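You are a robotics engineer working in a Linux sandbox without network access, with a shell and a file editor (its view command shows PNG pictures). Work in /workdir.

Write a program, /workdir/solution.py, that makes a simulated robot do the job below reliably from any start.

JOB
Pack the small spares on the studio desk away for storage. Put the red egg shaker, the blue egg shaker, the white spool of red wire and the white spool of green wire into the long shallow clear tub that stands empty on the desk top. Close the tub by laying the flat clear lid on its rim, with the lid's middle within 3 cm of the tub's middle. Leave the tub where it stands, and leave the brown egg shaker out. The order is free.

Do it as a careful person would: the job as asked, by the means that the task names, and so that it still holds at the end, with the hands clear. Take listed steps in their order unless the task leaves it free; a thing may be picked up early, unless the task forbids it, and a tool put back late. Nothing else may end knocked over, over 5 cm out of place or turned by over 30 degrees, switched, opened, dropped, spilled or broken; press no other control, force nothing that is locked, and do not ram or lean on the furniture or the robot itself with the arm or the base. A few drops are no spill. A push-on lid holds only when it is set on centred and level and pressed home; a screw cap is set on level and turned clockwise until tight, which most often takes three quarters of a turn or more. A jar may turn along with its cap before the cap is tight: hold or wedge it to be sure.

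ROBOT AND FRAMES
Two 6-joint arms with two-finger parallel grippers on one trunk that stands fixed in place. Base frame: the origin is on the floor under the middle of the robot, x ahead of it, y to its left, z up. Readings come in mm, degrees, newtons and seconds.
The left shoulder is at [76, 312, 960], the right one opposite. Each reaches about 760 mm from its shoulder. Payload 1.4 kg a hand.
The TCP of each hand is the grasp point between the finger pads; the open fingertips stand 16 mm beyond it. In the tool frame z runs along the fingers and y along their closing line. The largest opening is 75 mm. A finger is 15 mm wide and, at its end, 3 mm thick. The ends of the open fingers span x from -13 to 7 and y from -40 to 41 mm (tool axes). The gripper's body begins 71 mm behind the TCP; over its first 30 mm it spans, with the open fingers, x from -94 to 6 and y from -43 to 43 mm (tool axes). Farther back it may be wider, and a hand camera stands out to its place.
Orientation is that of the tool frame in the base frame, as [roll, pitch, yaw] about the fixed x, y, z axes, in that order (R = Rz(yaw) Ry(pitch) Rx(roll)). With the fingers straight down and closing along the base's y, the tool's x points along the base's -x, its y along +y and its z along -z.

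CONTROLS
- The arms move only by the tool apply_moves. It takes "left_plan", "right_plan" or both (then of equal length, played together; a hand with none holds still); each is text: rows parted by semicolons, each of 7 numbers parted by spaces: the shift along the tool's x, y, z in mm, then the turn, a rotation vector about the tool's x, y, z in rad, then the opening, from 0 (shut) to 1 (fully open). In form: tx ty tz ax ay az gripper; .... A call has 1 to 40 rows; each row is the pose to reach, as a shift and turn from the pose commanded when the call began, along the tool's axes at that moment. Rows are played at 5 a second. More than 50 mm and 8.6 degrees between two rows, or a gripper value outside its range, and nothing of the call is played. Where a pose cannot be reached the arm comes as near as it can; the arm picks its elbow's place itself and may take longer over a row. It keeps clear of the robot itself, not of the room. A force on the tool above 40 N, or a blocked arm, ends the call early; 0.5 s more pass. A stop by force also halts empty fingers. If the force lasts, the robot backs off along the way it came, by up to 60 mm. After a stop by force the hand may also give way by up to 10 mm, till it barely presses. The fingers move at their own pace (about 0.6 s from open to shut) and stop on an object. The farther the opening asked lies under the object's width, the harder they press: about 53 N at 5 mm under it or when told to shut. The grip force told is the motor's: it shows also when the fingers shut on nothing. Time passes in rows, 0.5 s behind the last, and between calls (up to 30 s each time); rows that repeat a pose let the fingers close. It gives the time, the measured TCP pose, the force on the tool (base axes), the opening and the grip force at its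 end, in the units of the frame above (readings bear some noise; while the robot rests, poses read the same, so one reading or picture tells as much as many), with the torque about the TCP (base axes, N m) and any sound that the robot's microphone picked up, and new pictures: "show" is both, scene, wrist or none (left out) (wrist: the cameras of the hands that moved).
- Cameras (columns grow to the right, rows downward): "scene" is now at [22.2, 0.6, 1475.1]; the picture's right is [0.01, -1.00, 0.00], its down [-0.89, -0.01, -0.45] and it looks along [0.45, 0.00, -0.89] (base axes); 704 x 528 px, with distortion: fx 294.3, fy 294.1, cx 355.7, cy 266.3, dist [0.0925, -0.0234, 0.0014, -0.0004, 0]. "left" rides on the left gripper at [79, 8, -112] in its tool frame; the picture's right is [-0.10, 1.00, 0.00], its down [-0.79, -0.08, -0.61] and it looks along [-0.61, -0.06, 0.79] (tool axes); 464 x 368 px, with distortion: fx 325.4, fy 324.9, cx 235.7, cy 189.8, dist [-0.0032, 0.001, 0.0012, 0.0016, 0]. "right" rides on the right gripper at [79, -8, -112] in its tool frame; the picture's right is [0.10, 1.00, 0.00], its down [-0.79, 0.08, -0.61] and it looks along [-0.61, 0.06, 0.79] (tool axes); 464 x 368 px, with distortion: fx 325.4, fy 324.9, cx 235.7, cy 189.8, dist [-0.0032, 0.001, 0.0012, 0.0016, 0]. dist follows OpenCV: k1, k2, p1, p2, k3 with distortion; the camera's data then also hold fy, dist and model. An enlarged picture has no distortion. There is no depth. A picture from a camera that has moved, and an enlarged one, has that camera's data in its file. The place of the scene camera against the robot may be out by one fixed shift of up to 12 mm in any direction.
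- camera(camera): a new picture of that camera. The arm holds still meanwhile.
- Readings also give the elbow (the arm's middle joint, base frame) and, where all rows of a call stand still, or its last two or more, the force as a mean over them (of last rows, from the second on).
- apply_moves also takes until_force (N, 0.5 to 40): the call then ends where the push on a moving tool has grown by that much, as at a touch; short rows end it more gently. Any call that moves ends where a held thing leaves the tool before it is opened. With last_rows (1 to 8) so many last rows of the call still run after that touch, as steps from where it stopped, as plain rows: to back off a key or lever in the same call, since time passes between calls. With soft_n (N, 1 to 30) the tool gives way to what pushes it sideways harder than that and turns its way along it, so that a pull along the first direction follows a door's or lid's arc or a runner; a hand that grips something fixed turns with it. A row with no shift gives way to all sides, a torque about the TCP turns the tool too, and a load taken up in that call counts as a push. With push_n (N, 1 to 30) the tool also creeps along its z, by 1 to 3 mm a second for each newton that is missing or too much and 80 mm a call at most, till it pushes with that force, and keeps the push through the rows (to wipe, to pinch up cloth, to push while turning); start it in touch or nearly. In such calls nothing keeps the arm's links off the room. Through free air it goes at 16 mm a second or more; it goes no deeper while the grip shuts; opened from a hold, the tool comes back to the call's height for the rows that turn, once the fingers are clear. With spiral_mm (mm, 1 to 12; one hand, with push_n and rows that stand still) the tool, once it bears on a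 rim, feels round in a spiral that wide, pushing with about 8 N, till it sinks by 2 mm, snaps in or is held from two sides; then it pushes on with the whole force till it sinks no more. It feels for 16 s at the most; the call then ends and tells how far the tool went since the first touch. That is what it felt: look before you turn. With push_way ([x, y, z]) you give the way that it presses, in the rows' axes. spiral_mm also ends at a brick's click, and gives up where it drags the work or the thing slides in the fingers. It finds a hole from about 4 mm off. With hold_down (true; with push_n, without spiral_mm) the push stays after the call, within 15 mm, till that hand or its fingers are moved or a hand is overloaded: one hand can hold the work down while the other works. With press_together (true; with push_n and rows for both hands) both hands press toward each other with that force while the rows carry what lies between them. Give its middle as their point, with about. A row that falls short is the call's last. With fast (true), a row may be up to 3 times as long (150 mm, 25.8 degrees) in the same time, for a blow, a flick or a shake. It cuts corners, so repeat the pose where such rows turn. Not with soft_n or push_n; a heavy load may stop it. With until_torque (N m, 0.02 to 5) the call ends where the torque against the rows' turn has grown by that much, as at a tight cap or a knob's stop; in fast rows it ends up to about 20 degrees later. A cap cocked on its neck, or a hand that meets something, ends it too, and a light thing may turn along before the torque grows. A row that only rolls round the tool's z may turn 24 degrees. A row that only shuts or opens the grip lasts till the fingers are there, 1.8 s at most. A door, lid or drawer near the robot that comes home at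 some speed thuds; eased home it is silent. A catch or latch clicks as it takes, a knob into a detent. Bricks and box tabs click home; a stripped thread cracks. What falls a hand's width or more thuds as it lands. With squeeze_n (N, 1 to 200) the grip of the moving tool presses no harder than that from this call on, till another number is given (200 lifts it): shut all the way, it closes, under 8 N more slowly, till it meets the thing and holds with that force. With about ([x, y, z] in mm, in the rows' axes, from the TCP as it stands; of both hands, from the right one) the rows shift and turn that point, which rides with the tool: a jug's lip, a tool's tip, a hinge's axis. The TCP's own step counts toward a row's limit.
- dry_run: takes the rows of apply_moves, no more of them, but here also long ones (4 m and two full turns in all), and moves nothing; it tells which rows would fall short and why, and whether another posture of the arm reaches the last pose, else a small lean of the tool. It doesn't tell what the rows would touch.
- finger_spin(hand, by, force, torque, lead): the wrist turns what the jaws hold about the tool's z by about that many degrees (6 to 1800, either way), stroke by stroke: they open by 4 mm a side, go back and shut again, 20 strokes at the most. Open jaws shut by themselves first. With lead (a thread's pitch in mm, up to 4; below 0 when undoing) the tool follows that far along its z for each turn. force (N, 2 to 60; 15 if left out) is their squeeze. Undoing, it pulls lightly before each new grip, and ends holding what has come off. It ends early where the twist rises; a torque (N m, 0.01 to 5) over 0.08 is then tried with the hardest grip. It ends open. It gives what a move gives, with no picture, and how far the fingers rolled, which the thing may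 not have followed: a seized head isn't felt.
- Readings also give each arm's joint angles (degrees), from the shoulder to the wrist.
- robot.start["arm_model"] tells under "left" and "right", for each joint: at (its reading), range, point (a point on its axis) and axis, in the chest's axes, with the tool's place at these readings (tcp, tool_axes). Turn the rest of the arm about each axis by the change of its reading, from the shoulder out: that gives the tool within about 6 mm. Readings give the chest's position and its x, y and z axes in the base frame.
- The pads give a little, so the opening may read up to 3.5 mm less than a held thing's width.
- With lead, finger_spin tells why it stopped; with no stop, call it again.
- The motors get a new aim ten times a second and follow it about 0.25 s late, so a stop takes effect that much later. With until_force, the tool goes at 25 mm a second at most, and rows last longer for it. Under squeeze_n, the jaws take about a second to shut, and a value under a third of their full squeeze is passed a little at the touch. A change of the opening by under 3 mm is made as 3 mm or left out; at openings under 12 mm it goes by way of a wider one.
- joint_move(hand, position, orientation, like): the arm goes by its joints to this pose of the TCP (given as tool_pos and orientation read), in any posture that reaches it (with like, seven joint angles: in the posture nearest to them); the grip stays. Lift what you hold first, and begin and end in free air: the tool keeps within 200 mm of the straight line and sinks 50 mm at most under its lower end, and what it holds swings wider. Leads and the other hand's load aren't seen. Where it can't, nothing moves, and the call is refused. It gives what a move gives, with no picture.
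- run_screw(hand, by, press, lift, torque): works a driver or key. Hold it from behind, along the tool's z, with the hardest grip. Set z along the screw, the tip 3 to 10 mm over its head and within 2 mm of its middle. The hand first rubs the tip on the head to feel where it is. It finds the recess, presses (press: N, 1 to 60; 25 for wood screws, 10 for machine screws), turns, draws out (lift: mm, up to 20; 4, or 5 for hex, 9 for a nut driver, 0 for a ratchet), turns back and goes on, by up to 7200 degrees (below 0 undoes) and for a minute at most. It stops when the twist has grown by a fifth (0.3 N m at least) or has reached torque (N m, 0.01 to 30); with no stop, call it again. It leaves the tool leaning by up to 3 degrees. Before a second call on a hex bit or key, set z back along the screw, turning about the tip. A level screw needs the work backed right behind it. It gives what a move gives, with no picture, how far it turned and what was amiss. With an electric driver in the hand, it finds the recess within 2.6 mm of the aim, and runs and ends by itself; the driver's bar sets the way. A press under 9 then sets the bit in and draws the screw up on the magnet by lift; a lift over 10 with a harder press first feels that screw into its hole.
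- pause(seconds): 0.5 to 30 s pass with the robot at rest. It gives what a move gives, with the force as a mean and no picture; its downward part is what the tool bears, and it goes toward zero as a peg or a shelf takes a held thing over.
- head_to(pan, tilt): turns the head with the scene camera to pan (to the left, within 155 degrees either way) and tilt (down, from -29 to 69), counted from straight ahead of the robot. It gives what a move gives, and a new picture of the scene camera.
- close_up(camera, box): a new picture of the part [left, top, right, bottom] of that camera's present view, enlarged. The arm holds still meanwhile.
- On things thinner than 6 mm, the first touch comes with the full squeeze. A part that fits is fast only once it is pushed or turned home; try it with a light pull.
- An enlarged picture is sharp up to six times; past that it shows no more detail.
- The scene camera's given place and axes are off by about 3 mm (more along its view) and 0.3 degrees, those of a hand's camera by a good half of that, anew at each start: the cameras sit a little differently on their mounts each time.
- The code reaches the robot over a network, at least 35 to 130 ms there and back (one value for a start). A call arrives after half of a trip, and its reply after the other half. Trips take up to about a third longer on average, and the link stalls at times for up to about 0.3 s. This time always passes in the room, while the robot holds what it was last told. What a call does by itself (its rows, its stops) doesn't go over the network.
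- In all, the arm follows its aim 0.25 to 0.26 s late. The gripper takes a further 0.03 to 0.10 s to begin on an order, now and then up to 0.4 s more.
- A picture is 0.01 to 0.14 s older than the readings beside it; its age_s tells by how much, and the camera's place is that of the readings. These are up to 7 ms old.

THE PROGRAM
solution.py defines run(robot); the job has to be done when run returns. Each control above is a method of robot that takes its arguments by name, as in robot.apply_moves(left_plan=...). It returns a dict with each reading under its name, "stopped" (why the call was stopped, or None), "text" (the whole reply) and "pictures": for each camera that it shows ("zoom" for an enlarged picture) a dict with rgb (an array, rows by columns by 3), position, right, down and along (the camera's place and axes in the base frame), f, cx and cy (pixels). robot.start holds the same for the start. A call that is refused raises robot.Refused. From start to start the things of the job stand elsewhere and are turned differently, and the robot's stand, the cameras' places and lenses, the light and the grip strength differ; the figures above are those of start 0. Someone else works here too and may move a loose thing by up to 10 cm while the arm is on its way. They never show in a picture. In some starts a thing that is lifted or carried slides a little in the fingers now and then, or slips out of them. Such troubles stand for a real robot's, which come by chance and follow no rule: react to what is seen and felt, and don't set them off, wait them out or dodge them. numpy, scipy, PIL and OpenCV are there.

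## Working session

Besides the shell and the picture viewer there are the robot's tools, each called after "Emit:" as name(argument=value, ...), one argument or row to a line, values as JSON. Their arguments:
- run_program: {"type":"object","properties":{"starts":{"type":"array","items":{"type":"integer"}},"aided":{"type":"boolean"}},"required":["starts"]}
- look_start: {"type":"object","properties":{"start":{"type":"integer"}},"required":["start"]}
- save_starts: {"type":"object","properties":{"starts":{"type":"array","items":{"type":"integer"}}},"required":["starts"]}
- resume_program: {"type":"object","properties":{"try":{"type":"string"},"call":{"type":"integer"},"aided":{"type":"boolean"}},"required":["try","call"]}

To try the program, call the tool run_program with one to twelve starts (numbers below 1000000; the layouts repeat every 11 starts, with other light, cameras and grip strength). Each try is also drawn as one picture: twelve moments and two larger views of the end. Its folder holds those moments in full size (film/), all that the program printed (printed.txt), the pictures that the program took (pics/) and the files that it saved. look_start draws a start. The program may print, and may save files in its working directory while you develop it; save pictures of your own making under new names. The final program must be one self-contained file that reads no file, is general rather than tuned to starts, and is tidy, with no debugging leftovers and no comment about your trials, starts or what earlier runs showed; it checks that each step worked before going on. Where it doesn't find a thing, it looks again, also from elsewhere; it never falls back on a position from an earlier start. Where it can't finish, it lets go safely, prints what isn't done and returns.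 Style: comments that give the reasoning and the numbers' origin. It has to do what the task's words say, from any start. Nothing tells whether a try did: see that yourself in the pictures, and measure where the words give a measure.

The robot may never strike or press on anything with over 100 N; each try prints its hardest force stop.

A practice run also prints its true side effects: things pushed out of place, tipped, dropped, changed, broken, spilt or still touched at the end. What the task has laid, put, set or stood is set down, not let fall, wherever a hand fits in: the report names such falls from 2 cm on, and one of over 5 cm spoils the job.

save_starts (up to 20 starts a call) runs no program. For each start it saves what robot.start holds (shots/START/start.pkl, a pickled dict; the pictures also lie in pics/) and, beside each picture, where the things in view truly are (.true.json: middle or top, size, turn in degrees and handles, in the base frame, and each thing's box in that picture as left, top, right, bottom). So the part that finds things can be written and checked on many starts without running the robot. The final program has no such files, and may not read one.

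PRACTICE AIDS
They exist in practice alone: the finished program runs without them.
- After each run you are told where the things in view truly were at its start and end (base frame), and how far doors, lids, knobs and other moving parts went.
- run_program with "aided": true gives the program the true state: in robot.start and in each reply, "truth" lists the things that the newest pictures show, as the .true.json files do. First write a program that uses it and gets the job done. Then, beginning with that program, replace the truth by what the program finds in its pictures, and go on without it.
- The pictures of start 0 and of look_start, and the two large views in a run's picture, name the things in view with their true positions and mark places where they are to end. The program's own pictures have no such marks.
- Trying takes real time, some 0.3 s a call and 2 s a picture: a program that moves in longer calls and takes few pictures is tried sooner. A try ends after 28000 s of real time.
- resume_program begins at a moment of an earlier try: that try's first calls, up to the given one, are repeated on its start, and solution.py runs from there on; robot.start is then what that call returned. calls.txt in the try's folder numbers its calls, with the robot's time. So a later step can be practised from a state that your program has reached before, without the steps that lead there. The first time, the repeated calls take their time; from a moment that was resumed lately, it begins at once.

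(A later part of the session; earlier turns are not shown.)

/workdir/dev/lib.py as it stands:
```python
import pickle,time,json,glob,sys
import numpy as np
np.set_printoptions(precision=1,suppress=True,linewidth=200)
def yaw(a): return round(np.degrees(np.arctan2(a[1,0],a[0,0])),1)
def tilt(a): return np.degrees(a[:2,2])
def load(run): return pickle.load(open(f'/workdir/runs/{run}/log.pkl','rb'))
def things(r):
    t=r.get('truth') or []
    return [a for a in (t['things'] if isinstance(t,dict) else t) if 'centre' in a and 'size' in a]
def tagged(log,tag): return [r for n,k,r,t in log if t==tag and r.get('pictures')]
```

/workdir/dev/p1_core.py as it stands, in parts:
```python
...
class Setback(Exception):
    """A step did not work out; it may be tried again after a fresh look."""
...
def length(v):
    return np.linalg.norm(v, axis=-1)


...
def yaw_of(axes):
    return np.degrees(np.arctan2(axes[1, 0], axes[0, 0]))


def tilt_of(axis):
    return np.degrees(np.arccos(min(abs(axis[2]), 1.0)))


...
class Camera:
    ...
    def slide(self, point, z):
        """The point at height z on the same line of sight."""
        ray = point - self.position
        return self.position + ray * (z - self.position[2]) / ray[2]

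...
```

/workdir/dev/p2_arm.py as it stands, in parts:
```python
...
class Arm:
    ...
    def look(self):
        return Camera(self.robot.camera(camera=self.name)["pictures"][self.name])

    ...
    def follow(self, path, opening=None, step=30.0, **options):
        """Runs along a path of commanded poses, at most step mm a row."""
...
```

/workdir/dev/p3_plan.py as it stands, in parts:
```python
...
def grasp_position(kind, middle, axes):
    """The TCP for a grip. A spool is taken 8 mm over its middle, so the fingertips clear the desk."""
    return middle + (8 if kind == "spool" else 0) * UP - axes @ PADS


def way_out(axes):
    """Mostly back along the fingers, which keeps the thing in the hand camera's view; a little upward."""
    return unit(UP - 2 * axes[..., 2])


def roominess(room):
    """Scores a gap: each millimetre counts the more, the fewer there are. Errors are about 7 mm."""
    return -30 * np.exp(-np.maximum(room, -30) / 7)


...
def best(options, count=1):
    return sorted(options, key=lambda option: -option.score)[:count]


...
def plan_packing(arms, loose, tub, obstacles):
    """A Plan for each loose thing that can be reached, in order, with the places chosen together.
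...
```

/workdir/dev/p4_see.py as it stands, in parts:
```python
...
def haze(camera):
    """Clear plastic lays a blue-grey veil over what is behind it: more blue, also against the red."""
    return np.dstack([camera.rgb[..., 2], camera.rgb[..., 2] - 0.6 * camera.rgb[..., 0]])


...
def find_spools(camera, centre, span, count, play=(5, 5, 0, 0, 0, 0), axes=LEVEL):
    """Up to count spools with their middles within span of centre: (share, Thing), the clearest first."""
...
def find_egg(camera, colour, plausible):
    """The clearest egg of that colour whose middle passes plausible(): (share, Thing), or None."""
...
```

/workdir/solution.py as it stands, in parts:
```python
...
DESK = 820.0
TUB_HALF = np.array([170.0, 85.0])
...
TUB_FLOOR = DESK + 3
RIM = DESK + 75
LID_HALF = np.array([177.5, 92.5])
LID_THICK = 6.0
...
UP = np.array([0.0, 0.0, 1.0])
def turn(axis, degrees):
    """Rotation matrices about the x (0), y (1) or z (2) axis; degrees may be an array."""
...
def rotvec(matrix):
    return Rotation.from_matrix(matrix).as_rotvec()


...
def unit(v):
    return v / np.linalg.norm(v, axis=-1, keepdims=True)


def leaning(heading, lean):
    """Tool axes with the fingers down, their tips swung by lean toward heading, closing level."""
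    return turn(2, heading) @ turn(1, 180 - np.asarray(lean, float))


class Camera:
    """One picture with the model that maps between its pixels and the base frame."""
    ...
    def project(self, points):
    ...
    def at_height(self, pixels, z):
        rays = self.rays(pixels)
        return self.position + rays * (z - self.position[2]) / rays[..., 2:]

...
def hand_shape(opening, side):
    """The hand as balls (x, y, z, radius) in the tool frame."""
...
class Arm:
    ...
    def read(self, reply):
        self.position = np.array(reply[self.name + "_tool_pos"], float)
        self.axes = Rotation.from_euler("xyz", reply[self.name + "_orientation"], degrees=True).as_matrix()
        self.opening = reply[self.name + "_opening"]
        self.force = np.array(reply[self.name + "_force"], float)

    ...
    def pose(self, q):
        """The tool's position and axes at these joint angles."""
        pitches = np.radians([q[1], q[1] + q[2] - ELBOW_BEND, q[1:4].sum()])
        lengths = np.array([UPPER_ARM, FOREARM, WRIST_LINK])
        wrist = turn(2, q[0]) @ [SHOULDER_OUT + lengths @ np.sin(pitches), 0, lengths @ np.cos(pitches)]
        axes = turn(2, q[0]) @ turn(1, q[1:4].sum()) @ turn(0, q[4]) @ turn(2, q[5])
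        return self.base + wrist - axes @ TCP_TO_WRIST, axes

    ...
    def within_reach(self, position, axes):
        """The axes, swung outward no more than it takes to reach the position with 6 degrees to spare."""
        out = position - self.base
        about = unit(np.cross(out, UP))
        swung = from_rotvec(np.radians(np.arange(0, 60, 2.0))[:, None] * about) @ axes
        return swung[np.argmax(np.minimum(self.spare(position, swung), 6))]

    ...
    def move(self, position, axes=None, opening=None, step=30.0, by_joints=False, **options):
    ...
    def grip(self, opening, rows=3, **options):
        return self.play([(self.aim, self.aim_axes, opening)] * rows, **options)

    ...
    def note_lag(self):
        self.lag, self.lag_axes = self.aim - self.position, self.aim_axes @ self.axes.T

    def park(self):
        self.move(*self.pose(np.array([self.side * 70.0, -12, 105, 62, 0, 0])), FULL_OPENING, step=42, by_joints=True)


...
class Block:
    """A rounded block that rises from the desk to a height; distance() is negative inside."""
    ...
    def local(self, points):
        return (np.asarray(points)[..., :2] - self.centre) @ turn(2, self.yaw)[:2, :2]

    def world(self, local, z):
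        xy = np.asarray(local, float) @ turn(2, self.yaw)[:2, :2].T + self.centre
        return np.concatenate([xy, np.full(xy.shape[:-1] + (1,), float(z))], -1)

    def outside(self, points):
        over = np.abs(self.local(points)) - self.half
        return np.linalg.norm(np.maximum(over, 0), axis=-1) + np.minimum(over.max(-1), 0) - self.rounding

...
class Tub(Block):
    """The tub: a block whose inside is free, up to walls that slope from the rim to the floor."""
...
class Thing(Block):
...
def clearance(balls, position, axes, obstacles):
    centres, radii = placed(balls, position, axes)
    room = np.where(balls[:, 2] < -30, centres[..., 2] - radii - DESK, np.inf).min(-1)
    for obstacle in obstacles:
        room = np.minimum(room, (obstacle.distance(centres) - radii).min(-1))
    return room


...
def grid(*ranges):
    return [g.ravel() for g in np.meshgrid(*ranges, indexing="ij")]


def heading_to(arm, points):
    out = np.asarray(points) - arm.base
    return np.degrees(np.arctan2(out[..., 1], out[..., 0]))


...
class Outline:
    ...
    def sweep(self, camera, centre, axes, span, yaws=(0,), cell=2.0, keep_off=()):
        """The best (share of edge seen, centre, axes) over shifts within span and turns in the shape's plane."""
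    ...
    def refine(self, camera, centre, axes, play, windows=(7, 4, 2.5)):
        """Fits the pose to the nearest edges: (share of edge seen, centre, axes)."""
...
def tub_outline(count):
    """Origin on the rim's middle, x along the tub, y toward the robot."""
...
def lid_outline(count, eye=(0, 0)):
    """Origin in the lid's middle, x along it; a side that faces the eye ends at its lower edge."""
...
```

```bash
cd /workdir/dev; cat > p5_eyes.py <<'E'


# ---------------------------------------------------------------- the scene camera

HEAD_POSES = ((0, 52), (25, 44), (-25, 44), (0, 64))  # (pan, tilt); the first has the desk in the middle
# The part of the desk that the arms reach, as two overlapping halves: (middle, half size).
SEARCH_AREAS = (((585, 300), (205, 330)), ((585, -250), (205, 330)))


class Scene:
    """What the scene camera knows: the tub, the lid and the spares."""

    def __init__(self, robot):
        self.robot, self.head, self.view = robot, None, None
        self.shift = np.zeros(3)  # the camera is up to 12 mm from where it is said to be
        self.shifts = []
        self.tub, self.lid, self.spares = None, None, {}

    def face(self, head):
        if head != self.head:
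            self.head, self.view = head, self.robot.head_to(pan=head[0], tilt=head[1])["pictures"]["scene"]

    def box(self, centre, half, z, yaw=0.0):
        """The part of the picture, 4 by 3, that shows a level rectangle."""
        pixels = Camera(self.view, self.shift).project(Block(centre, yaw, half, z).world(CORNERS * half, z))
        size = np.array(self.view["rgb"].shape[1::-1]) - 1.0
        reach = size / 2 * min((np.ptp(pixels, axis=0) / size).max(), 1.0)
        middle = np.clip((pixels.min(0) + pixels.max(0)) / 2, reach, size - reach)
        return [int(v) for v in (*(middle - reach), *(middle + reach))]

    def close_up(self, box):
        return Camera(self.robot.close_up(camera="scene", box=box)["pictures"]["zoom"], self.shift)

    def search(self, look, what):
        """Tries look() from one pose of the head after another, till it returns true."""
        found = False
        for head in HEAD_POSES:
            self.face(head)
            found = look()
            if found:
                break
        self.face(HEAD_POSES[0])
        if not found:
            raise Setback(f"{what} is not to be seen")

    def learn(self, miss):
        """Takes in by how much a hand found a thing beside the place that this camera gave."""
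        self.shifts.append(self.shift[:2] + miss[:2])

    def survey(self):
        """A fresh look at everything; the arms have to be parked."""
        if self.shifts:  # the added zero halves the weight of the first, single measurement
            self.shift[:2] = np.median([np.zeros(2), *self.shifts], axis=0)
        self.search(self.find_tub, "the tub")
        self.search(self.find_lid, "the lid")

    def find_tub(self):
        if self.tub is None or not self.follow_tub(0.7):
            camera = self.close_up(self.box((585, 0), (205, 560), RIM))
            fit = tub_outline(6).sweep(camera, np.array([585, 0, RIM]), LEVEL, (170, 400), range(45, 136, 2), cell=3)
            camera = self.close_up(self.box(fit.centre, TUB_HALF + 40, RIM, yaw_of(fit.axes)))
            fit = tub_outline(16).refine(camera, fit, (10, 10, 10, 0, 0, 3))
            if fit.share < 0.6 or abs(fit.centre[2] - RIM) > 30:
                return False
            # The rim's apparent size gives its height; what that misses by is the camera's error in height.
            self.shift[2] += RIM - fit.centre[2]
            self.tub = Tub(fit.centre, yaw_of(fit.axes))
        return True

    def follow_tub(self, least):
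        """Finds the tub again within 110 mm of where it was, if that share of its outline shows."""
        camera = self.close_up(self.box(self.tub.centre, TUB_HALF + 110, RIM, self.tub.yaw))
        fit = tub_outline(8).sweep(camera, at_height(self.tub.centre, RIM), self.tub.axes, 110, range(-14, 15, 2))
        fit = tub_outline(16).refine(camera, fit, (10, 10, 0, 0, 0, 3))
        if fit.share >= least:
            self.tub = Tub(fit.centre, yaw_of(fit.axes))
        return fit.share >= least

    def find_lid(self):
        """Seeks the lid near where it was last seen, then on either side of the tub, turned any way."""
        off_tub = [Block(self.tub.centre, self.tub.yaw, TUB_HALF / 2, RIM)]
        areas = [(centre, (205, 330), LEVEL, range(-90, 90, 3)) for centre in ((585, -330), (585, 330))]
        if self.lid:
            areas.insert(0, (self.lid.centre, (30, 30), turn(2, yaw_of(self.lid.axes)), range(-6, 7, 3)))
        for centre, span, axes, yaws in areas:
            camera = self.close_up(self.box(centre, np.add(span, 110), LID_ON_BOX))
            fit = lid_outline(5).sweep(camera, at_height(centre, LID_ON_BOX), axes, span, yaws, cell=3, keep_off=off_tub)
            camera = self.close_up(self.box(fit.centre, LID_HALF + 30, LID_ON_BOX, yaw_of(fit.axes)))
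            outline = lid_outline(14, (camera.position - fit.centre) @ fit.axes)
            fit = outline.refine(camera, fit, (10, 10, 2, 0, 0, 3))
            if fit.share > 0.6:
                self.lid = fit
                return True
        return False

    def find_spares(self, camera, centre, span):
        """The spares that a picture shows standing within span of centre, by name."""
        def on_desk(point, slack):
            foot = camera.slide(point, DESK + MIDDLE["egg"])
            return length(point - foot) < slack + 10 and (np.abs(foot[:2] - centre) < span).all()

        eggs = [find_egg(camera, colour, on_desk) for colour in ("red", "blue")]
        spools = find_spools(camera, at_height(centre, DESK + MIDDLE["spool"]), span, 2)
        found = {}
        for _, thing in [*filter(None, eggs), *reversed(spools)]:
            z = DESK + MIDDLE[thing.kind]
            middle = camera.slide(thing.middle, z)
            if self.tub.outside(middle) < 0:
                middle = camera.slide(middle, z + TUB_FLOOR)
            found[thing.name] = Thing(thing.name, middle)
        return found

    def list_spares(self):
        """Looks over the desk. A spare that was in the tub and is not seen outside it is still in there."""
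        found = {thing.name: thing for thing in self.packed()}
        for centre, span in SEARCH_AREAS:
            found.update(self.find_spares(self.close_up(self.box(centre, span, DESK)), centre, span))
        self.spares = found
        return len(found) == len(SPARES)

    def packed(self):
        return [thing for thing in self.spares.values() if self.tub.outside(thing.middle) < -15]

    def loose(self):
        return [thing for thing in self.spares.values() if self.tub.outside(thing.middle) >= -15]

    def lid_block(self):
        return Block(self.lid.centre, yaw_of(self.lid.axes), LID_HALF, self.lid.centre[2] + LID_THICK / 2)
E
cat > p6_spares.py <<'E'


# ---------------------------------------------------------------- packing the spares

SPARE_SQUEEZE = 25  # N: holds these light things firmly without squeezing the egg out


def withdraw(arm):
    """Takes the empty hand straight up, then out of the way."""
    arm.rise(min(arm.position[2] + 40, CRUISE))
    arm.rise()
    arm.park()


def sight(arm, thing, middle, axes=LEVEL):
    """The thing as the hand's camera sees it within about 30 mm of middle, or None.

    Its distance comes from its size. So its place against the fingers is right to about 2 mm,
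    although the hand itself lies some degrees from where it is read.
    """
    camera = arm.look()
    if thing.kind == "egg":
        found = find_egg(camera, thing.colour, lambda point, slack: length(point - middle) < 25 + slack)
    else:
        found = next(iter(find_spools(camera, middle, 30, 1, (5, 5, 8, 5, 5, 0), axes)), None)
    return found and Thing(thing.name, found[1].middle, found[1].axis)


def approach(scene, plan, leeway):
    """Brings the open fingers round the thing, looking on the way in; returns where the thing is."""
    _, thing, arm, pick, _ = plan
    middle, back = thing.middle, way_out(pick.axes)
    start = grasp_position(thing.kind, middle, pick.axes) + STAND_OFFS[0] * back
    above = at_height(start, max(start[2], CRUISE))
    arm.move(above, arm.within_reach(above, pick.axes), by_joints=True, opening=pick.opening, step=42)
    arm.note_lag()
    for off in STAND_OFFS:
        arm.reach(grasp_position(thing.kind, middle, pick.axes) + off * back, pick.axes, tolerance=6 if off else 4, step=20)
        seen = sight(arm, thing, middle)
        if seen is None and not off:
            break  # from so near, a leaning hand sees a spool's top too flat; the grip will tell
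        if seen is None or length(seen.middle - thing.middle) > leeway:
            raise Setback(f"the {thing.name} is not where it was seen")
        middle = seen.middle
    arm.reach(grasp_position(thing.kind, middle, pick.axes), pick.axes, tolerance=2, step=10)
    if length(middle - thing.middle) < 15:
        scene.learn(middle - thing.middle)
    return middle


def holds_spare(arm):
    return arm.opening > 20  # the narrowest grip is a spool by its flanges, 30 mm


def check_hold(arm, thing):
    if not holds_spare(arm):
        raise Setback(f"the {thing.name} is not in the {arm.name} hand")


def lower(arm, position, axes):
    """Goes from cruising height straight down to the pose, as nearly in its axes as reach allows."""
    near = position + 40 * UP
    arm.reach(near, arm.within_reach(near, axes), tolerance=4, step=20)
    arm.reach(position + 12 * UP, axes, tolerance=2.5, step=10)
    arm.move(position, axes, step=5)


def hover(arm, position, axes):
    above = at_height(position, CRUISE)
    arm.reach(above, arm.within_reach(above, axes), tolerance=8, by_joints=True)


def carry_into_tub(scene, plan, middle):
    """Lifts the gripped thing, which stands at middle, and lowers it onto the tub's floor."""
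    _, thing, arm, pick, place = plan
    height_error = middle[2] - thing.middle[2]  # of this arm's readings
    held, held_axes = (middle - arm.position) @ arm.axes, arm.axes.T
    arm.rise(arm.position[2] + 40)
    arm.rise()
    tub = scene.tub
    hover(arm, grasp_position(thing.kind, place.middle, place.axes), place.axes)
    check_hold(arm, thing)
    # The arm hides up to half of the rim, which is enough to tell whether the tub is still there.
    if scene.follow_tub(0.45) and length(scene.tub.centre - tub.centre) > 10:
        raise Setback("the tub has been moved")
    scene.tub = tub

    # The thing may have slid in the fingers; its lowest point is to meet the floor.
    axis = held_axes[:, 2]
    seen = sight(arm, thing, arm.position + arm.axes @ held, arm.axes @ held_axes)
    if seen:
        held = (seen.middle - arm.position) @ arm.axes
        axis = seen.axis @ arm.axes if thing.kind == "spool" else axis
    tilt = np.radians(tilt_of(place.axes @ axis))
    over_floor = MIDDLE[thing.kind]
    if thing.kind == "spool":
        over_floor = over_floor * np.cos(tilt) + thing.width / 2 * np.sin(tilt)
    z = DESK + TUB_FLOOR + over_floor - (place.axes @ held)[2] + height_error
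    lower(arm, at_height(grasp_position(thing.kind, place.middle, place.axes), z - 1), place.axes)
    check_hold(arm, thing)
    return Thing(thing.name, at_height(arm.position + arm.axes @ held, place.middle[2]))


def pack(scene, plan, leeway):
    """Moves one spare into the tub. After a setback, what is still in the hand goes back where it stood."""
    thing, arm = plan.thing, plan.arm
    try:
        middle = approach(scene, plan, leeway)
        origin = arm.position, arm.axes
        try:
            arm.grip(0, rows=5, squeeze_n=SPARE_SQUEEZE)
            check_hold(arm, thing)
            scene.spares[thing.name] = carry_into_tub(scene, plan, middle)
        except Setback:
            arm.grip(0)
            if holds_spare(arm):
                arm.rise()
                hover(arm, *origin)
                lower(arm, *origin)
            raise
        finally:
            arm.grip(thing.width + LOOSE)
    finally:
        withdraw(arm)


def seek_with_hands(scene, arms):
    """Looks for missing spares with the hands' cameras, which see behind things that hide them from the head."""
    for arm in arms:
        for y in (450, 250, 50):
            position = np.array([470, arm.side * y, CRUISE + 70])
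            # At this lean the camera, which looks 38 degrees ahead of the fingers, is on the desk's middle.
            arm.move(position, arm.within_reach(position, leaning(arm.heading_to(position), 0)), by_joints=True)
            centre, span = (585, 1.3 * arm.side * y), (205, 200)
            scene.spares = {**scene.find_spares(arm.look(), centre, span), **scene.spares}
        arm.park()


def pack_spares(scene, arms):
    """Packs whatever a fresh look finds outside the tub, till nothing is left or can be done."""
    setbacks = dict.fromkeys(SPARES, 0)
    for _ in range(4 * len(SPARES)):
        scene.survey()
        scene.list_spares()
        if len(scene.spares) < len(SPARES) and not scene.loose():
            try:
                scene.search(scene.list_spares, "a spare")
            except Setback:
                seek_with_hands(scene, arms)
        plans = plan_packing(arms, scene.loose(), scene.tub, [scene.lid_block(), *scene.packed()])
        plans = [plan for plan in plans if setbacks[plan.thing.name] < 5]
        if not plans:
            return
        name = plans[0].thing.name
        try:
            # Camera and arm disagree by up to 18 mm; more means that the thing has been moved, unless it recurs.
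            pack(scene, plans[0], leeway=18 + 6 * setbacks[name])
        except Setback as setback:
            print(f"Trying again: {setback}.")
            setbacks[name] += 1
E
cat > p7_lid.py <<'E'


# ---------------------------------------------------------------- the lid

# The lid is pinched by a long edge, one finger over it and one under it, where it overhangs its box.
BITE = 17.0         # how far the fingertips reach in over the edge
LID_OPENING = 70.0
LID_ENTRY = 22.0    # the TCP comes in this much over the lid; the lower finger still passes 10 mm under it
BOX_EDGE = 155.0    # from the gripped edge to the box's far edge, about which the lid tips
LAY_TILT = 5.0      # the far edge touches the rim first
LID_CRUISE = RIM + 60
# The lid overhangs the rim by just 3 mm. To leave the lower finger a way out it is laid this far
# toward the robot, and then pushed to the middle.
LAY_OFFSET = BITE - 1
Pinch = namedtuple("Pinch", "score arm lid point axes tilt")  # point and axes: the tool in the lid's frame


def tool_pose(pinch, centre, lid_axes):
    return centre + lid_axes @ pinch.point, lid_axes @ pinch.axes


def entry_pose(pinch, back):
    """The open hand at the resting lid, back mm outside its place on the edge."""
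    axes = turn(2, yaw_of(pinch.lid.axes))
    position = pinch.lid.centre + pinch.lid.axes @ pinch.point + axes @ [0, back, LID_ENTRY]
    return position, axes @ turn(0, pinch.tilt) @ pinch.axes


def over_tub(tub, z):
    """The lid's pose for laying it down, with its middle at height z."""
    return tub.world([0, LAY_OFFSET], z), tub.axes @ turn(0, LAY_TILT)


def carry_path(pinch, tub):
    """The tool's poses while the lid's middle goes straight to the tub and the lid turns on the way."""
    start, goal = at_height(pinch.lid.centre, LID_CRUISE), over_tub(tub, LID_CRUISE)[0]
    yaw = yaw_of(pinch.lid.axes)
    swing = (tub.yaw - yaw + 180) % 360 - 180
    return lambda s: tool_pose(pinch, start + s * (goal - start), turn(2, yaw + s * swing) @ turn(0, LAY_TILT))


def plan_pinch(arms, lid, tub):
    """The best Pinch that an arm can take and hold all the way to the tub, or None.

    The hand lies nearly level, so it is tipped up as far as it takes to clear the tub.
    """
    pinches = []
    for arm in arms:
        hand = hand_shape(LID_OPENING, arm.side)
        for edge, flip, along, slant, tilt in zip(*grid((0, 180), (1, -1), range(-130, 131, 20), (-30, -15, 0, 15, 30), (8, 12, 16))):
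            axes = turn(2, slant) @ np.array([[flip, 0, 0], [0, 0, -1], [0, flip, 0]])
            pinch = Pinch(0, arm, lid._replace(axes=lid.axes @ turn(2, edge)),
                          np.array([along, LID_HALF[1] + 16 - BITE, 0]), axes, tilt)  # the tips are 16 beyond the TCP
            entries = [entry_pose(pinch, back) for back in (0, 30)]
            if arm.spare(*entries[0]) < 2:
                continue
            poses = [*entries, *map(carry_path(pinch, tub), np.linspace(0, 1, 6)), tool_pose(pinch, *over_tub(tub, LID_ON_TUB))]
            spare = arm.spare(*map(np.array, zip(*poses))).min()
            room = min(clearance(hand, *pose, [tub]) for pose in entries)
            if spare > 2 and room > 0:
                # Far from the lid's middle, or aslant, its weight twists the grip more.
                score = roominess(room) + min(spare, 10) - 0.02 * abs(along) - 0.1 * abs(slant) - 0.1 * tilt
                pinches.append(pinch._replace(score=score))
    return next(iter(best(pinches)), None)


class TubView:
    """Sees the lid over the tub by what it adds to a picture of the open tub, whose own edges so drop out."""

    def __init__(self, scene):
        self.scene, self.tub = scene, scene.tub
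        self.box = scene.box(self.tub.centre, TUB_HALF + 70, RIM + 20, self.tub.yaw)
        self.open_tub = haze(scene.close_up(self.box))

    def find(self, centre, axes, play):
        """The lid's Fit within 50 mm and 15 degrees of that pose, or None."""
        camera = self.scene.close_up(self.box)
        outline = lid_outline(14, (camera.position - centre) @ axes, lambda camera: haze(camera) - self.open_tub, 8)
        fit = outline.sweep(camera, centre, axes, 50, range(-15, 16))
        fit = outline.refine(camera, fit, play, (10, 7, 4, 2.5))
        return fit if fit.share > 0.5 else None

    def find_resting(self):
        return self.find(at_height(self.tub.centre, LID_ON_TUB), self.tub.axes, (10, 10, 3, 2, 1, 3))

    def offset(self, lid):
        """How far the lid's middle lies to the left and toward the robot of the tub's, and its turn."""
        return self.tub.local(lid.centre), yaw_of(self.tub.axes.T @ lid.axes)


def holds_lid(arm):
    return arm.opening > 1.5  # the pads give by up to 3.5 of its 6 mm


def check_lid(arm):
    if not holds_lid(arm):
        raise Setback("the lid is not in the hand")


def take_lid(pinch):
    arm = pinch.arm
    position, axes = entry_pose(pinch, 30)
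    arm.reach(position + 80 * UP, axes, tolerance=8, by_joints=True, opening=LID_OPENING, step=42)
    arm.reach(position, axes, step=20)
    position, axes = entry_pose(pinch, 0)
    arm.reach(position, axes, tolerance=2, step=10)
    # The closing lower finger tips the lid up; the hand rises with it till lid and fingers are parallel.
    rise = BOX_EDGE * np.tan(np.radians(pinch.tilt)) - LID_ENTRY - 1
    arm.move(position + rise * UP, axes, opening=10, step=1.5 * max(rise, 1) / 8, squeeze_n=200)
    arm.grip(0)
    check_lid(arm)


def lay_lid(pinch, view):
    """Carries the pinched lid over the tub and lowers it till its far edge is on the rim."""
    arm, path = pinch.arm, carry_path(pinch, view.tub)
    arm.reach(*path(0), tolerance=6, step=15)  # under the load the arm sags by centimetres at first
    check_lid(arm)
    arm.follow(lambda s: (path(s)[0] + arm.lag, arm.lag_axes @ path(s)[1]), step=22)
    arm.note_lag()
    touch = LID_ON_TUB + LID_HALF[1] * np.sin(np.radians(LAY_TILT))
    for z in (touch + 25, touch + 12, touch + 12, touch + 12):
        check_lid(arm)
        # Seeing the lid against the tub takes out the errors of the arm and any slide in the fingers.
        axes = arm.axes @ pinch.axes.T
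        lid = view.find(arm.position - axes @ pinch.point, axes, (10, 10, 8, 5, 4, 3))
        if lid is None:
            raise Setback("the lid is not to be seen over the tub")
        pinch = pinch._replace(point=(arm.position - lid.centre) @ lid.axes, axes=lid.axes.T @ arm.axes)
        centre, axes = over_tub(view.tub, z)
        if length(lid.centre - centre) < 3 and np.degrees(length(rotvec(lid.axes @ axes.T))) < 1.2:
            break
        arm.reach(*tool_pose(pinch, centre, axes), tolerance=2, step=10)
    arm.move(*tool_pose(pinch, *over_tub(view.tub, touch - 2)), step=4)
    check_lid(arm)


def release_lid(arm):
    """The lower finger lets the near edge down as the grip slowly opens; then the hand backs out level."""
    for opening in (14, 22, 30, 40, 50):
        arm.grip(opening, rows=2)
    arm.move(arm.aim - arm.lag - 40 * unit(arm.axes[:, 2] * [1, 1, 0]), step=10)


def move_lid(scene, arms, view):
    """Moves the lid onto the tub. After a setback, a lid that is still in the hand goes back on its box."""
    pinch = plan_pinch(arms, scene.lid, scene.tub)
    if pinch is None:
        raise Setback("no hand can take the lid where it lies")
    arm = pinch.arm
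    try:
        take_lid(pinch)
        origin = arm.position, arm.axes
        try:
            lay_lid(pinch, view)
        except Setback:
            arm.grip(0)
            if holds_lid(arm):
                path = carry_path(pinch, view.tub)
                back = min(np.linspace(0, 1, 21), key=lambda s: length(path(s)[0] - arm.position))
                arm.reach(*path(back), tolerance=8, step=15)
                arm.follow(lambda s: (path(back - s * back)[0] + arm.lag, arm.lag_axes @ path(back - s * back)[1]), step=22)
                arm.move(*origin, step=10)
            raise
    finally:
        release_lid(arm)
        withdraw(arm)


def push_lid(arms, view, lid, axis):
    """Slides the resting lid along its x (0) or y (1) to the tub's middle, with shut fingertips."""
    offset, yaw = view.offset(lid)
    side = np.sign(offset[axis])
    axes = turn(2, yaw_of(lid.axes))
    way = -side * axes[:, axis]
    # A push of d at a lever e turns the lid by about d e / (190 mm)^2; that takes out its turn as well.
    lever = np.clip(np.radians(yaw) * 190**2 / abs(offset[axis]), -0.6 * LID_HALF[1 - axis], 0.6 * LID_HALF[1 - axis])
    edge = lid.centre - LID_HALF[axis] * way + lever * np.cross(UP, way)
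    # Leaning by 45 degrees the fingers' sloping front stands upright, so the height matters little.
    tool = leaning(view.tub.yaw - 90, 45)
    contact = np.array([-19.0, 0, 10]) if axis else np.array([-5.0, 0, 6]) + 6 * way @ tool
    position = edge - tool @ contact
    arm = max(arms, key=lambda arm: arm.spare(position, tool))
    try:
        above = at_height(position - 15 * way, CRUISE + 20)
        arm.reach(above, arm.within_reach(above, tool), tolerance=8, by_joints=True, opening=0, step=42)
        arm.reach(position - 15 * way, tool, tolerance=2, step=15)
        # Where the fingers meet the edge is known to 5 mm, so the first stroke stops that much short.
        stroke = 15 + abs(offset[axis]) - 5
        for _ in range(4):
            arm.move(arm.aim - arm.lag + stroke * way, step=4)
            lid = view.find_resting()
            stroke = min(side * view.offset(lid)[0][axis], 10) if lid else 0
            if stroke < 2:
                break
        arm.move(arm.aim - arm.lag - 20 * way, step=10)
    finally:
        withdraw(arm)


def close_tub(scene, arms):
    """Lays the lid on the tub and centres it. Returns its offset and turn as last seen, or None."""
    view = TubView(scene)
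    for _ in range(3):
        try:
            move_lid(scene, arms, view)
        except Setback as setback:
            print(f"Trying again: {setback}.")
        if view.find_resting():
            break
        scene.survey()
    for attempt in range(4):
        lid = view.find_resting()
        if lid is None:
            return None
        offset, yaw = view.offset(lid)
        # Along the tub first, while both ends of the rim carry the lid. No hand gets behind the far edge.
        axis = 0 if abs(offset[0]) > 7 else 1 if offset[1] > 5 else None
        if axis is None or attempt == 3:
            return offset, yaw
        push_lid(arms, view, lid, axis)


def run(robot):
    scene, arms = Scene(robot), [Arm(robot, "left"), Arm(robot, "right")]
    lid = None
    try:
        for arm in arms:
            arm.move(arm.position + [-15, 0, 60])  # the hands start low, just before the desk and the lid
            arm.park()
        pack_spares(scene, arms)
        lid = close_tub(scene, arms)
    except (Setback, robot.Refused) as trouble:
        print(f"Stopped: {trouble}.")
    for name in set(SPARES) - {thing.name for thing in scene.packed()}:
        print(f"Not done: the {name} was not seen in the tub.")
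    if lid is None or length(lid[0]) > 30:
        print("Not done: the lid does not lie on the middle of the tub.")
    else:
        print(f"The lid lies {length(lid[0]):.0f} mm from the tub's middle, turned by {lid[1]:.1f} degrees.")
E
cat > rec.py <<'E'


# ---- dev recorder
import pickle as _pickle, sys as _sys, time as _time
class _Rec:
    def __init__(s, robot):
        s._r=robot; s.start=robot.start; s.Refused=robot.Refused; s.log=[('start',{},robot.start,'')]
    def __getattr__(s,n):
        def call(**k):
            f=_sys._getframe(1);st=[]
            while f and f.f_code.co_name!='run': st.append(f.f_code.co_name);f=f.f_back
            r=getattr(s._r,n)(**k)
            q=dict(r)
            if q.get('pictures'): q['pictures']={c:{**p,'rgb':None,'png':cv2.imencode('.png',np.array(p['rgb']))[1]} for c,p in q['pictures'].items()}
            s.log.append((n,k,q,'/'.join(st[::-1])))
            return r
        return call
    def note(s,what,*v): s.log.append(('note',{'what':what,'v':v},{},'note'))
def _plain(v):
    if isinstance(v,Arm): return v.name
    if isinstance(v,Block): return {k:_plain(x) for k,x in vars(v).items()}
    if hasattr(v,'_asdict'): return {k:_plain(x) for k,x in v._asdict().items()}
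    if isinstance(v,(list,tuple)): return [_plain(x) for x in v]
    return v
_run=run
def run(robot):
    r=_Rec(robot)
    def spy(owner,name):
        f=owner[name] if isinstance(owner,dict) else getattr(owner,name)
        def g(*a,**k):
            v=f(*a,**k);r.note(name,_plain(v));return v
        owner.__setitem__(name,g) if isinstance(owner,dict) else setattr(owner,name,g)
    for n in('sight','plan_packing','plan_pinch'): spy(globals(),n)
    spy(TubView,'find')
    _ls=Scene.list_spares
    def ls(s):
        v=_ls(s);r.note('survey',_plain(s.tub),_plain(s.lid),_plain(list(s.spares.values())),s.shift.copy());return v
    Scene.list_spares=ls
    try: _run(r)
    finally: _pickle.dump(r.log,open('log.pkl','wb'))
E
cat > build.sh <<'E'
cd /workdir/dev; cat p[1-9]_*.py > full.py; if [ "$1" = clean ]; then cp full.py ../solution.py; else cat full.py rec.py > ../solution.py; fi; python3 -m py_compile full.py
E
sh build.sh; cat > t8.py <<'E'
from lib import *
exec(open('full.py').read())
np.set_printoptions(precision=0,suppress=True,linewidth=200)
class R: start=pickle.load(open('../shots/0/start.pkl','rb'))
arms=[Arm(R,n) for n in('left','right')]
for st in range(22,33):
    T=things(tagged(load(f'007_start{st}'),'scene')[-1]);D={t['name']:t for t in T}
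    tub=Tub(D['clear tub']['centre'],D['clear tub']['yaw']+90);lid=Fit(1,np.array(D['tub lid']['centre']),LEVEL);t0=time.time()
    p=plan_pinch(arms,lid,tub);a=p.arm;hand=hand_shape(70,a.side)
    pos,ax=entry_pose(p,30);path=a.path(a.pose(np.array([a.side*70.,-12,105,62,0,0])),(pos+80*UP,ax),True)
    ps=[path(s) for s in np.linspace(0,1,21)]
    print(st%11,a.name,p.point,yaw(p.lid.axes),p.axes[:,0],p.tilt,'room %.0f'%min(clearance(hand,*entry_pose(p,b),[tub]) for b in(0,30)),'spare',np.array([a.spare(pos+80*UP,ax),a.spare(pos,ax),*[a.spare(*carry_path(p,tub)(s)) for s in np.linspace(0,1,6)],a.spare(*tool_pose(p,*over_tub(tub,900)))]),'travel room %.0f'%min(clearance(hand,*q,[tub]) for q in ps),'%.1fs'%(time.time()-t0),
      'push',np.array([b.spare(tub.world([0,110],898),leaning(tub.yaw-90,45)) for b in arms]),np.array([max(b.spare(tub.world([s*185,0],898),leaning(tub.yaw-90,45)) for b in arms) for s in(1,-1)]))
print(np.array([q[0] for q in ps[::2]]))
E
python3 t8.py
```

```text
0 left [-70.  92.   0.] 0.0 [1. 0. 0.] 16 room 26 spare [15. 15. 24. 26. 29. 29. 32. 27. 27.] travel room 43 0.2s push [59. 54.] [65. 72.]
1 left [-90.  92.   0.] 0.0 [1. 0. 0.] 16 room 25 spare [13. 13. 24. 26. 28. 31. 33. 27. 27.] travel room 43 0.2s push [59. 59.] [76. 68.]
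2 left [-70.  92.   0.] 0.0 [1. 0. 0.] 16 room 26 spare [15. 15. 24. 26. 29. 29. 32. 27. 27.] travel room 43 0.2s push [59. 54.] [65. 72.]
3 left [-90.  92.   0.] 0.0 [1. 0. 0.] 16 room 25 spare [15. 15. 24. 26. 28. 30. 33. 31. 31.] travel room 45 0.2s push [61. 59.] [64. 69.]
4 left [-70.  92.   0.] 0.0 [1. 0. 0.] 16 room 26 spare [13. 13. 23. 26. 28. 30. 32. 32. 30.] travel room 44 0.2s push [62. 57.] [75. 66.]
5 left [-110.   92.    0.] 0.0 [1. 0. 0.] 12 room 27 spare [19. 19. 24. 27. 29. 31. 34. 23. 23.] travel room 43 0.2s push [57. 57.] [69. 76.]
6 left [-70.  92.   0.] 0.0 [1. 0. 0.] 16 room 26 spare [15. 15. 24. 26. 29. 29. 32. 27. 27.] travel room 43 0.2s push [59. 54.] [65. 72.]
7 left [-70.  92.   0.] 0.0 [1. 0. 0.] 16 room 26 spare [16. 16. 24. 27. 29. 31. 34. 24. 24.] travel room 45 0.2s push [56. 57.] [69. 69.]
8 left [-50.  92.   0.] 0.0 [1. 0. 0.] 16 room 29 spare [15. 15. 24. 27. 29. 31. 33. 25. 25.] travel room 49 0.2s push [57. 57.] [67. 75.]
9 left [-90.  92.   0.] 0.0 [1. 0. 0.] 12 room 27 spare [18. 18. 24. 27. 29. 31. 33. 27. 27.] travel room 49 0.2s push [59. 55.] [76. 52.]
10 left [-110.   92.    0.] 0.0 [1. 0. 0.] 16 room 25 spare [16. 16. 24. 27. 29. 31. 35. 21. 21.] travel room 42 0.2s push [57. 53.] [60. 66.]
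[[ 154.  558. 1029.]
 [ 233.  570. 1023.]
 [ 321.  557. 1016.]
 [ 409.  518. 1009.]
 [ 490.  450. 1003.]
 [ 554.  357.  997.]
 [ 593.  242.  991.]
 [ 599.  113.  987.]
 [ 570.  -19.  983.]
 [ 502. -144.  979.]
 [ 400. -249.  975.]]
```

```bash
cd /workdir/dev; sed -i 's/- 0.1 \* abs(slant) - 0.1 \* tilt/- 0.1 * abs(slant) - 0.4 * tilt/' p7_lid.py; sh build.sh; python3 t8.py | head -11 | cut -c1-70
```

```text
0 left [-70.  92.   0.] 0.0 [1. 0. 0.] 16 room 26 spare [15. 15. 24. 2
1 left [-90.  92.   0.] 0.0 [1. 0. 0.] 16 room 25 spare [13. 13. 24. 2
2 left [-70.  92.   0.] 0.0 [1. 0. 0.] 16 room 26 spare [15. 15. 24. 2
3 left [-90.  92.   0.] 0.0 [1. 0. 0.] 16 room 25 spare [15. 15. 24. 2
4 left [-70.  92.   0.] 0.0 [1. 0. 0.] 16 room 26 spare [13. 13. 23. 2
5 left [-110.   92.    0.] 0.0 [1. 0. 0.] 8 room 22 spare [22. 22. 24.
6 left [-70.  92.   0.] 0.0 [1. 0. 0.] 16 room 26 spare [15. 15. 24. 2
7 left [-70.  92.   0.] 0.0 [1. 0. 0.] 16 room 26 spare [16. 16. 24. 2
8 left [-70.  92.   0.] 0.0 [1. 0. 0.] 8 room 22 spare [22. 22. 24. 27
9 left [-90.  92.   0.] 0.0 [1. 0. 0.] 8 room 22 spare [21. 21. 24. 27
10 left [-90.  92.   0.] 0.0 [1. 0. 0.] 12 room 17 spare [18. 18. 24. 
```

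Emit:
run_program(
  starts=[33,34],
  aided=true,
)

```text
start 33: the program ran to its end; ended at 275 s after 184 calls; force stops 0; side effects: none; picture: runs/008_start33/film.png
truly, at the start (base frame, mm): wire spool middle [456.0, 379.0, 835.0], turned 134.0 degrees; clear tub top [530.0, 50.0, 823.0], turned 0.0 degrees; egg shaker middle [559.0, 335.0, 848.0], turned 56.0 degrees; egg shaker middle [488.0, -178.0, 848.0], turned -135.0 degrees; wire spool middle [596.0, -216.0, 835.0], turned 10.0 degrees; tub lid middle [510.0, -370.0, 873.0], turned -90.0 degrees; clear tub middle [530.0, 50.0, 857.0], turned 0.0 degrees; fuse box middle [510.0, -370.0, 845.0], turned -90.0 degrees; white note key middle [479.0, 537.0, 610.0], slid to -0.0 (shut 0.0, open 9.0); white note key middle [479.0, 561.0, 610.0], slid to -0.0 (shut 0.0, open 9.0); white note key middle [487.0, 512.0, 610.0], slid to -0.0 (shut 0.0, open 9.0); white note key middle [487.0, 492.0, 610.0], slid to -0.0 (shut 0.0, open 9.0); white note key middle [479.0, 467.0, 610.0], slid to -0.0 (shut 0.0, open 9.0); step thirteen pad button middle [338.0, -420.0, 587.0], slid to -0.0 (shut 0.0, open 3.0); white note key middle [487.0, 586.0, 610.0], slid to -0.0 (shut 0.0, open 9.0); white note key middle [479.0, -262.0, 610.0], slid to -0.0 (shut 0.0, open 9.0)
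truly, at the end (base frame, mm): wire spool middle [530.0, 78.0, 839.0], turned 135.0 degrees; clear tub top [530.0, 50.0, 823.0], turned 0.0 degrees; egg shaker middle [531.0, 157.0, 852.0], turned -25.0 degrees; egg shaker middle [496.0, -40.0, 852.0], turned -50.0 degrees; wire spool middle [563.0, -37.0, 839.0], turned 24.0 degrees; tub lid middle [530.0, 48.0, 898.0], turned -1.0 degrees; clear tub middle [530.0, 50.0, 857.0], turned 0.0 degrees; guitar pick middle [380.0, -639.0, 821.0], turned -90.0 degrees; copper tumbler middle [440.0, -675.0, 888.0], turned -90.0 degrees; fuse box middle [510.0, -370.0, 845.0], turned -90.0 degrees
truly, parts that move: white note key slides from 0 (shut) to 9 (open) mm: -0 at the start, -0 to -0 on the way, -0 at the end; step thirteen pad button slides from 0 (shut) to 3 (open) mm: -0 at the start, -0 to -0 on the way, -0 at the end; step nine pad button slides from 0 (shut) to 3 (open) mm: -0 at the start, -0 to -0 on the way, -0 at the end; step five pad button slides from 0 (shut) to 3 (open) mm: -0 at the start, -0 to -0 on the way, -0 at the end; step fourteen pad button slides from 0 (shut) to 3 (open) mm: -0 at the start, -0 to -0 on the way, -0 at the end; filter box mid knob turns from 0 (shut) to 270 (open) degrees: 135 at the start, 135 to 135 on the way, 135 at the end; filter box high knob turns from 0 (shut) to 270 (open) degrees: 135 at the start, 135 to 135 on the way, 135 at the end; filter box low knob turns from 0 (shut) to 270 (open) degrees: 135 at the start, 135 to 135 on the way, 135 at the end
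The lid lies 2 mm from the tub's middle, turned by -0.8 degrees.

start 34: the program ran to its end; ended at 323 s after 214 calls; force stops 0; side effects: none; picture: runs/008_start34/film.png
truly, at the start (base frame, mm): wire spool middle [531.0, 291.0, 835.0], turned 102.0 degrees; clear tub top [577.0, 28.0, 823.0], turned 2.0 degrees; egg shaker middle [546.0, 377.0, 848.0], turned -26.0 degrees; egg shaker middle [544.0, -238.0, 848.0], turned -175.0 degrees; wire spool middle [620.0, -205.0, 835.0], turned 29.0 degrees; tub lid middle [560.0, -370.0, 873.0], turned -90.0 degrees; clear tub middle [577.0, 28.0, 857.0], turned 2.0 degrees; fuse box middle [560.0, -370.0, 845.0], turned -90.0 degrees; step thirteen pad button middle [388.0, -420.0, 587.0], slid to -0.0 (shut 0.0, open 3.0); white note key middle [529.0, 537.0, 610.0], slid to -0.0 (shut 0.0, open 9.0); white note key middle [529.0, 561.0, 610.0], slid to -0.0 (shut 0.0, open 9.0); white note key middle [529.0, 467.0, 610.0], slid to -0.0 (shut 0.0, open 9.0); white note key middle [537.0, 512.0, 610.0], slid to -0.0 (shut 0.0, open 9.0); white note key middle [537.0, 492.0, 610.0], slid to -0.0 (shut 0.0, open 9.0); step nine pad button middle [432.0, -420.0, 587.0], slid to -0.0 (shut 0.0, open 3.0); white note key middle [537.0, 586.0, 610.0], slid to -0.0 (shut 0.0, open 9.0)
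truly, at the end (base frame, mm): wire spool middle [574.0, 58.0, 839.0], turned 170.0 degrees; clear tub top [577.0, 28.0, 823.0], turned 2.0 degrees; egg shaker middle [568.0, 133.0, 852.0], turned -113.0 degrees; egg shaker middle [540.0, -69.0, 852.0], turned 98.0 degrees; wire spool middle [601.0, -44.0, 839.0], turned 30.0 degrees; tub lid middle [578.0, 27.0, 898.0], turned 2.0 degrees; clear tub middle [577.0, 28.0, 857.0], turned 2.0 degrees; guitar pick middle [430.0, -639.0, 821.0], turned -90.0 degrees; copper tumbler middle [490.0, -675.0, 888.0], turned -90.0 degrees
truly, parts that move: step thirteen pad button slides from 0 (shut) to 3 (open) mm: -0 at the start, -0 to -0 on the way, -0 at the end; white note key slides from 0 (shut) to 9 (open) mm: -0 at the start, -0 to -0 on the way, -0 at the end; step nine pad button slides from 0 (shut) to 3 (open) mm: -0 at the start, -0 to -0 on the way, -0 at the end; step fourteen pad button slides from 0 (shut) to 3 (open) mm: -0 at the start, -0 to -0 on the way, -0 at the end; step five pad button slides from 0 (shut) to 3 (open) mm: -0 at the start, -0 to -0 on the way, -0 at the end; step ten pad button slides from 0 (shut) to 3 (open) mm: -0 at the start, -0 to -0 on the way, -0 at the end; filter box high knob turns from 0 (shut) to 270 (open) degrees: 135 at the start, 135 to 135 on the way, 135 at the end; filter box mid knob turns from 0 (shut) to 270 (open) degrees: 135 at the start, 135 to 135 on the way, 135 at the end
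The lid lies 1 mm from the tub's middle, turned by -0.1 degrees.
```

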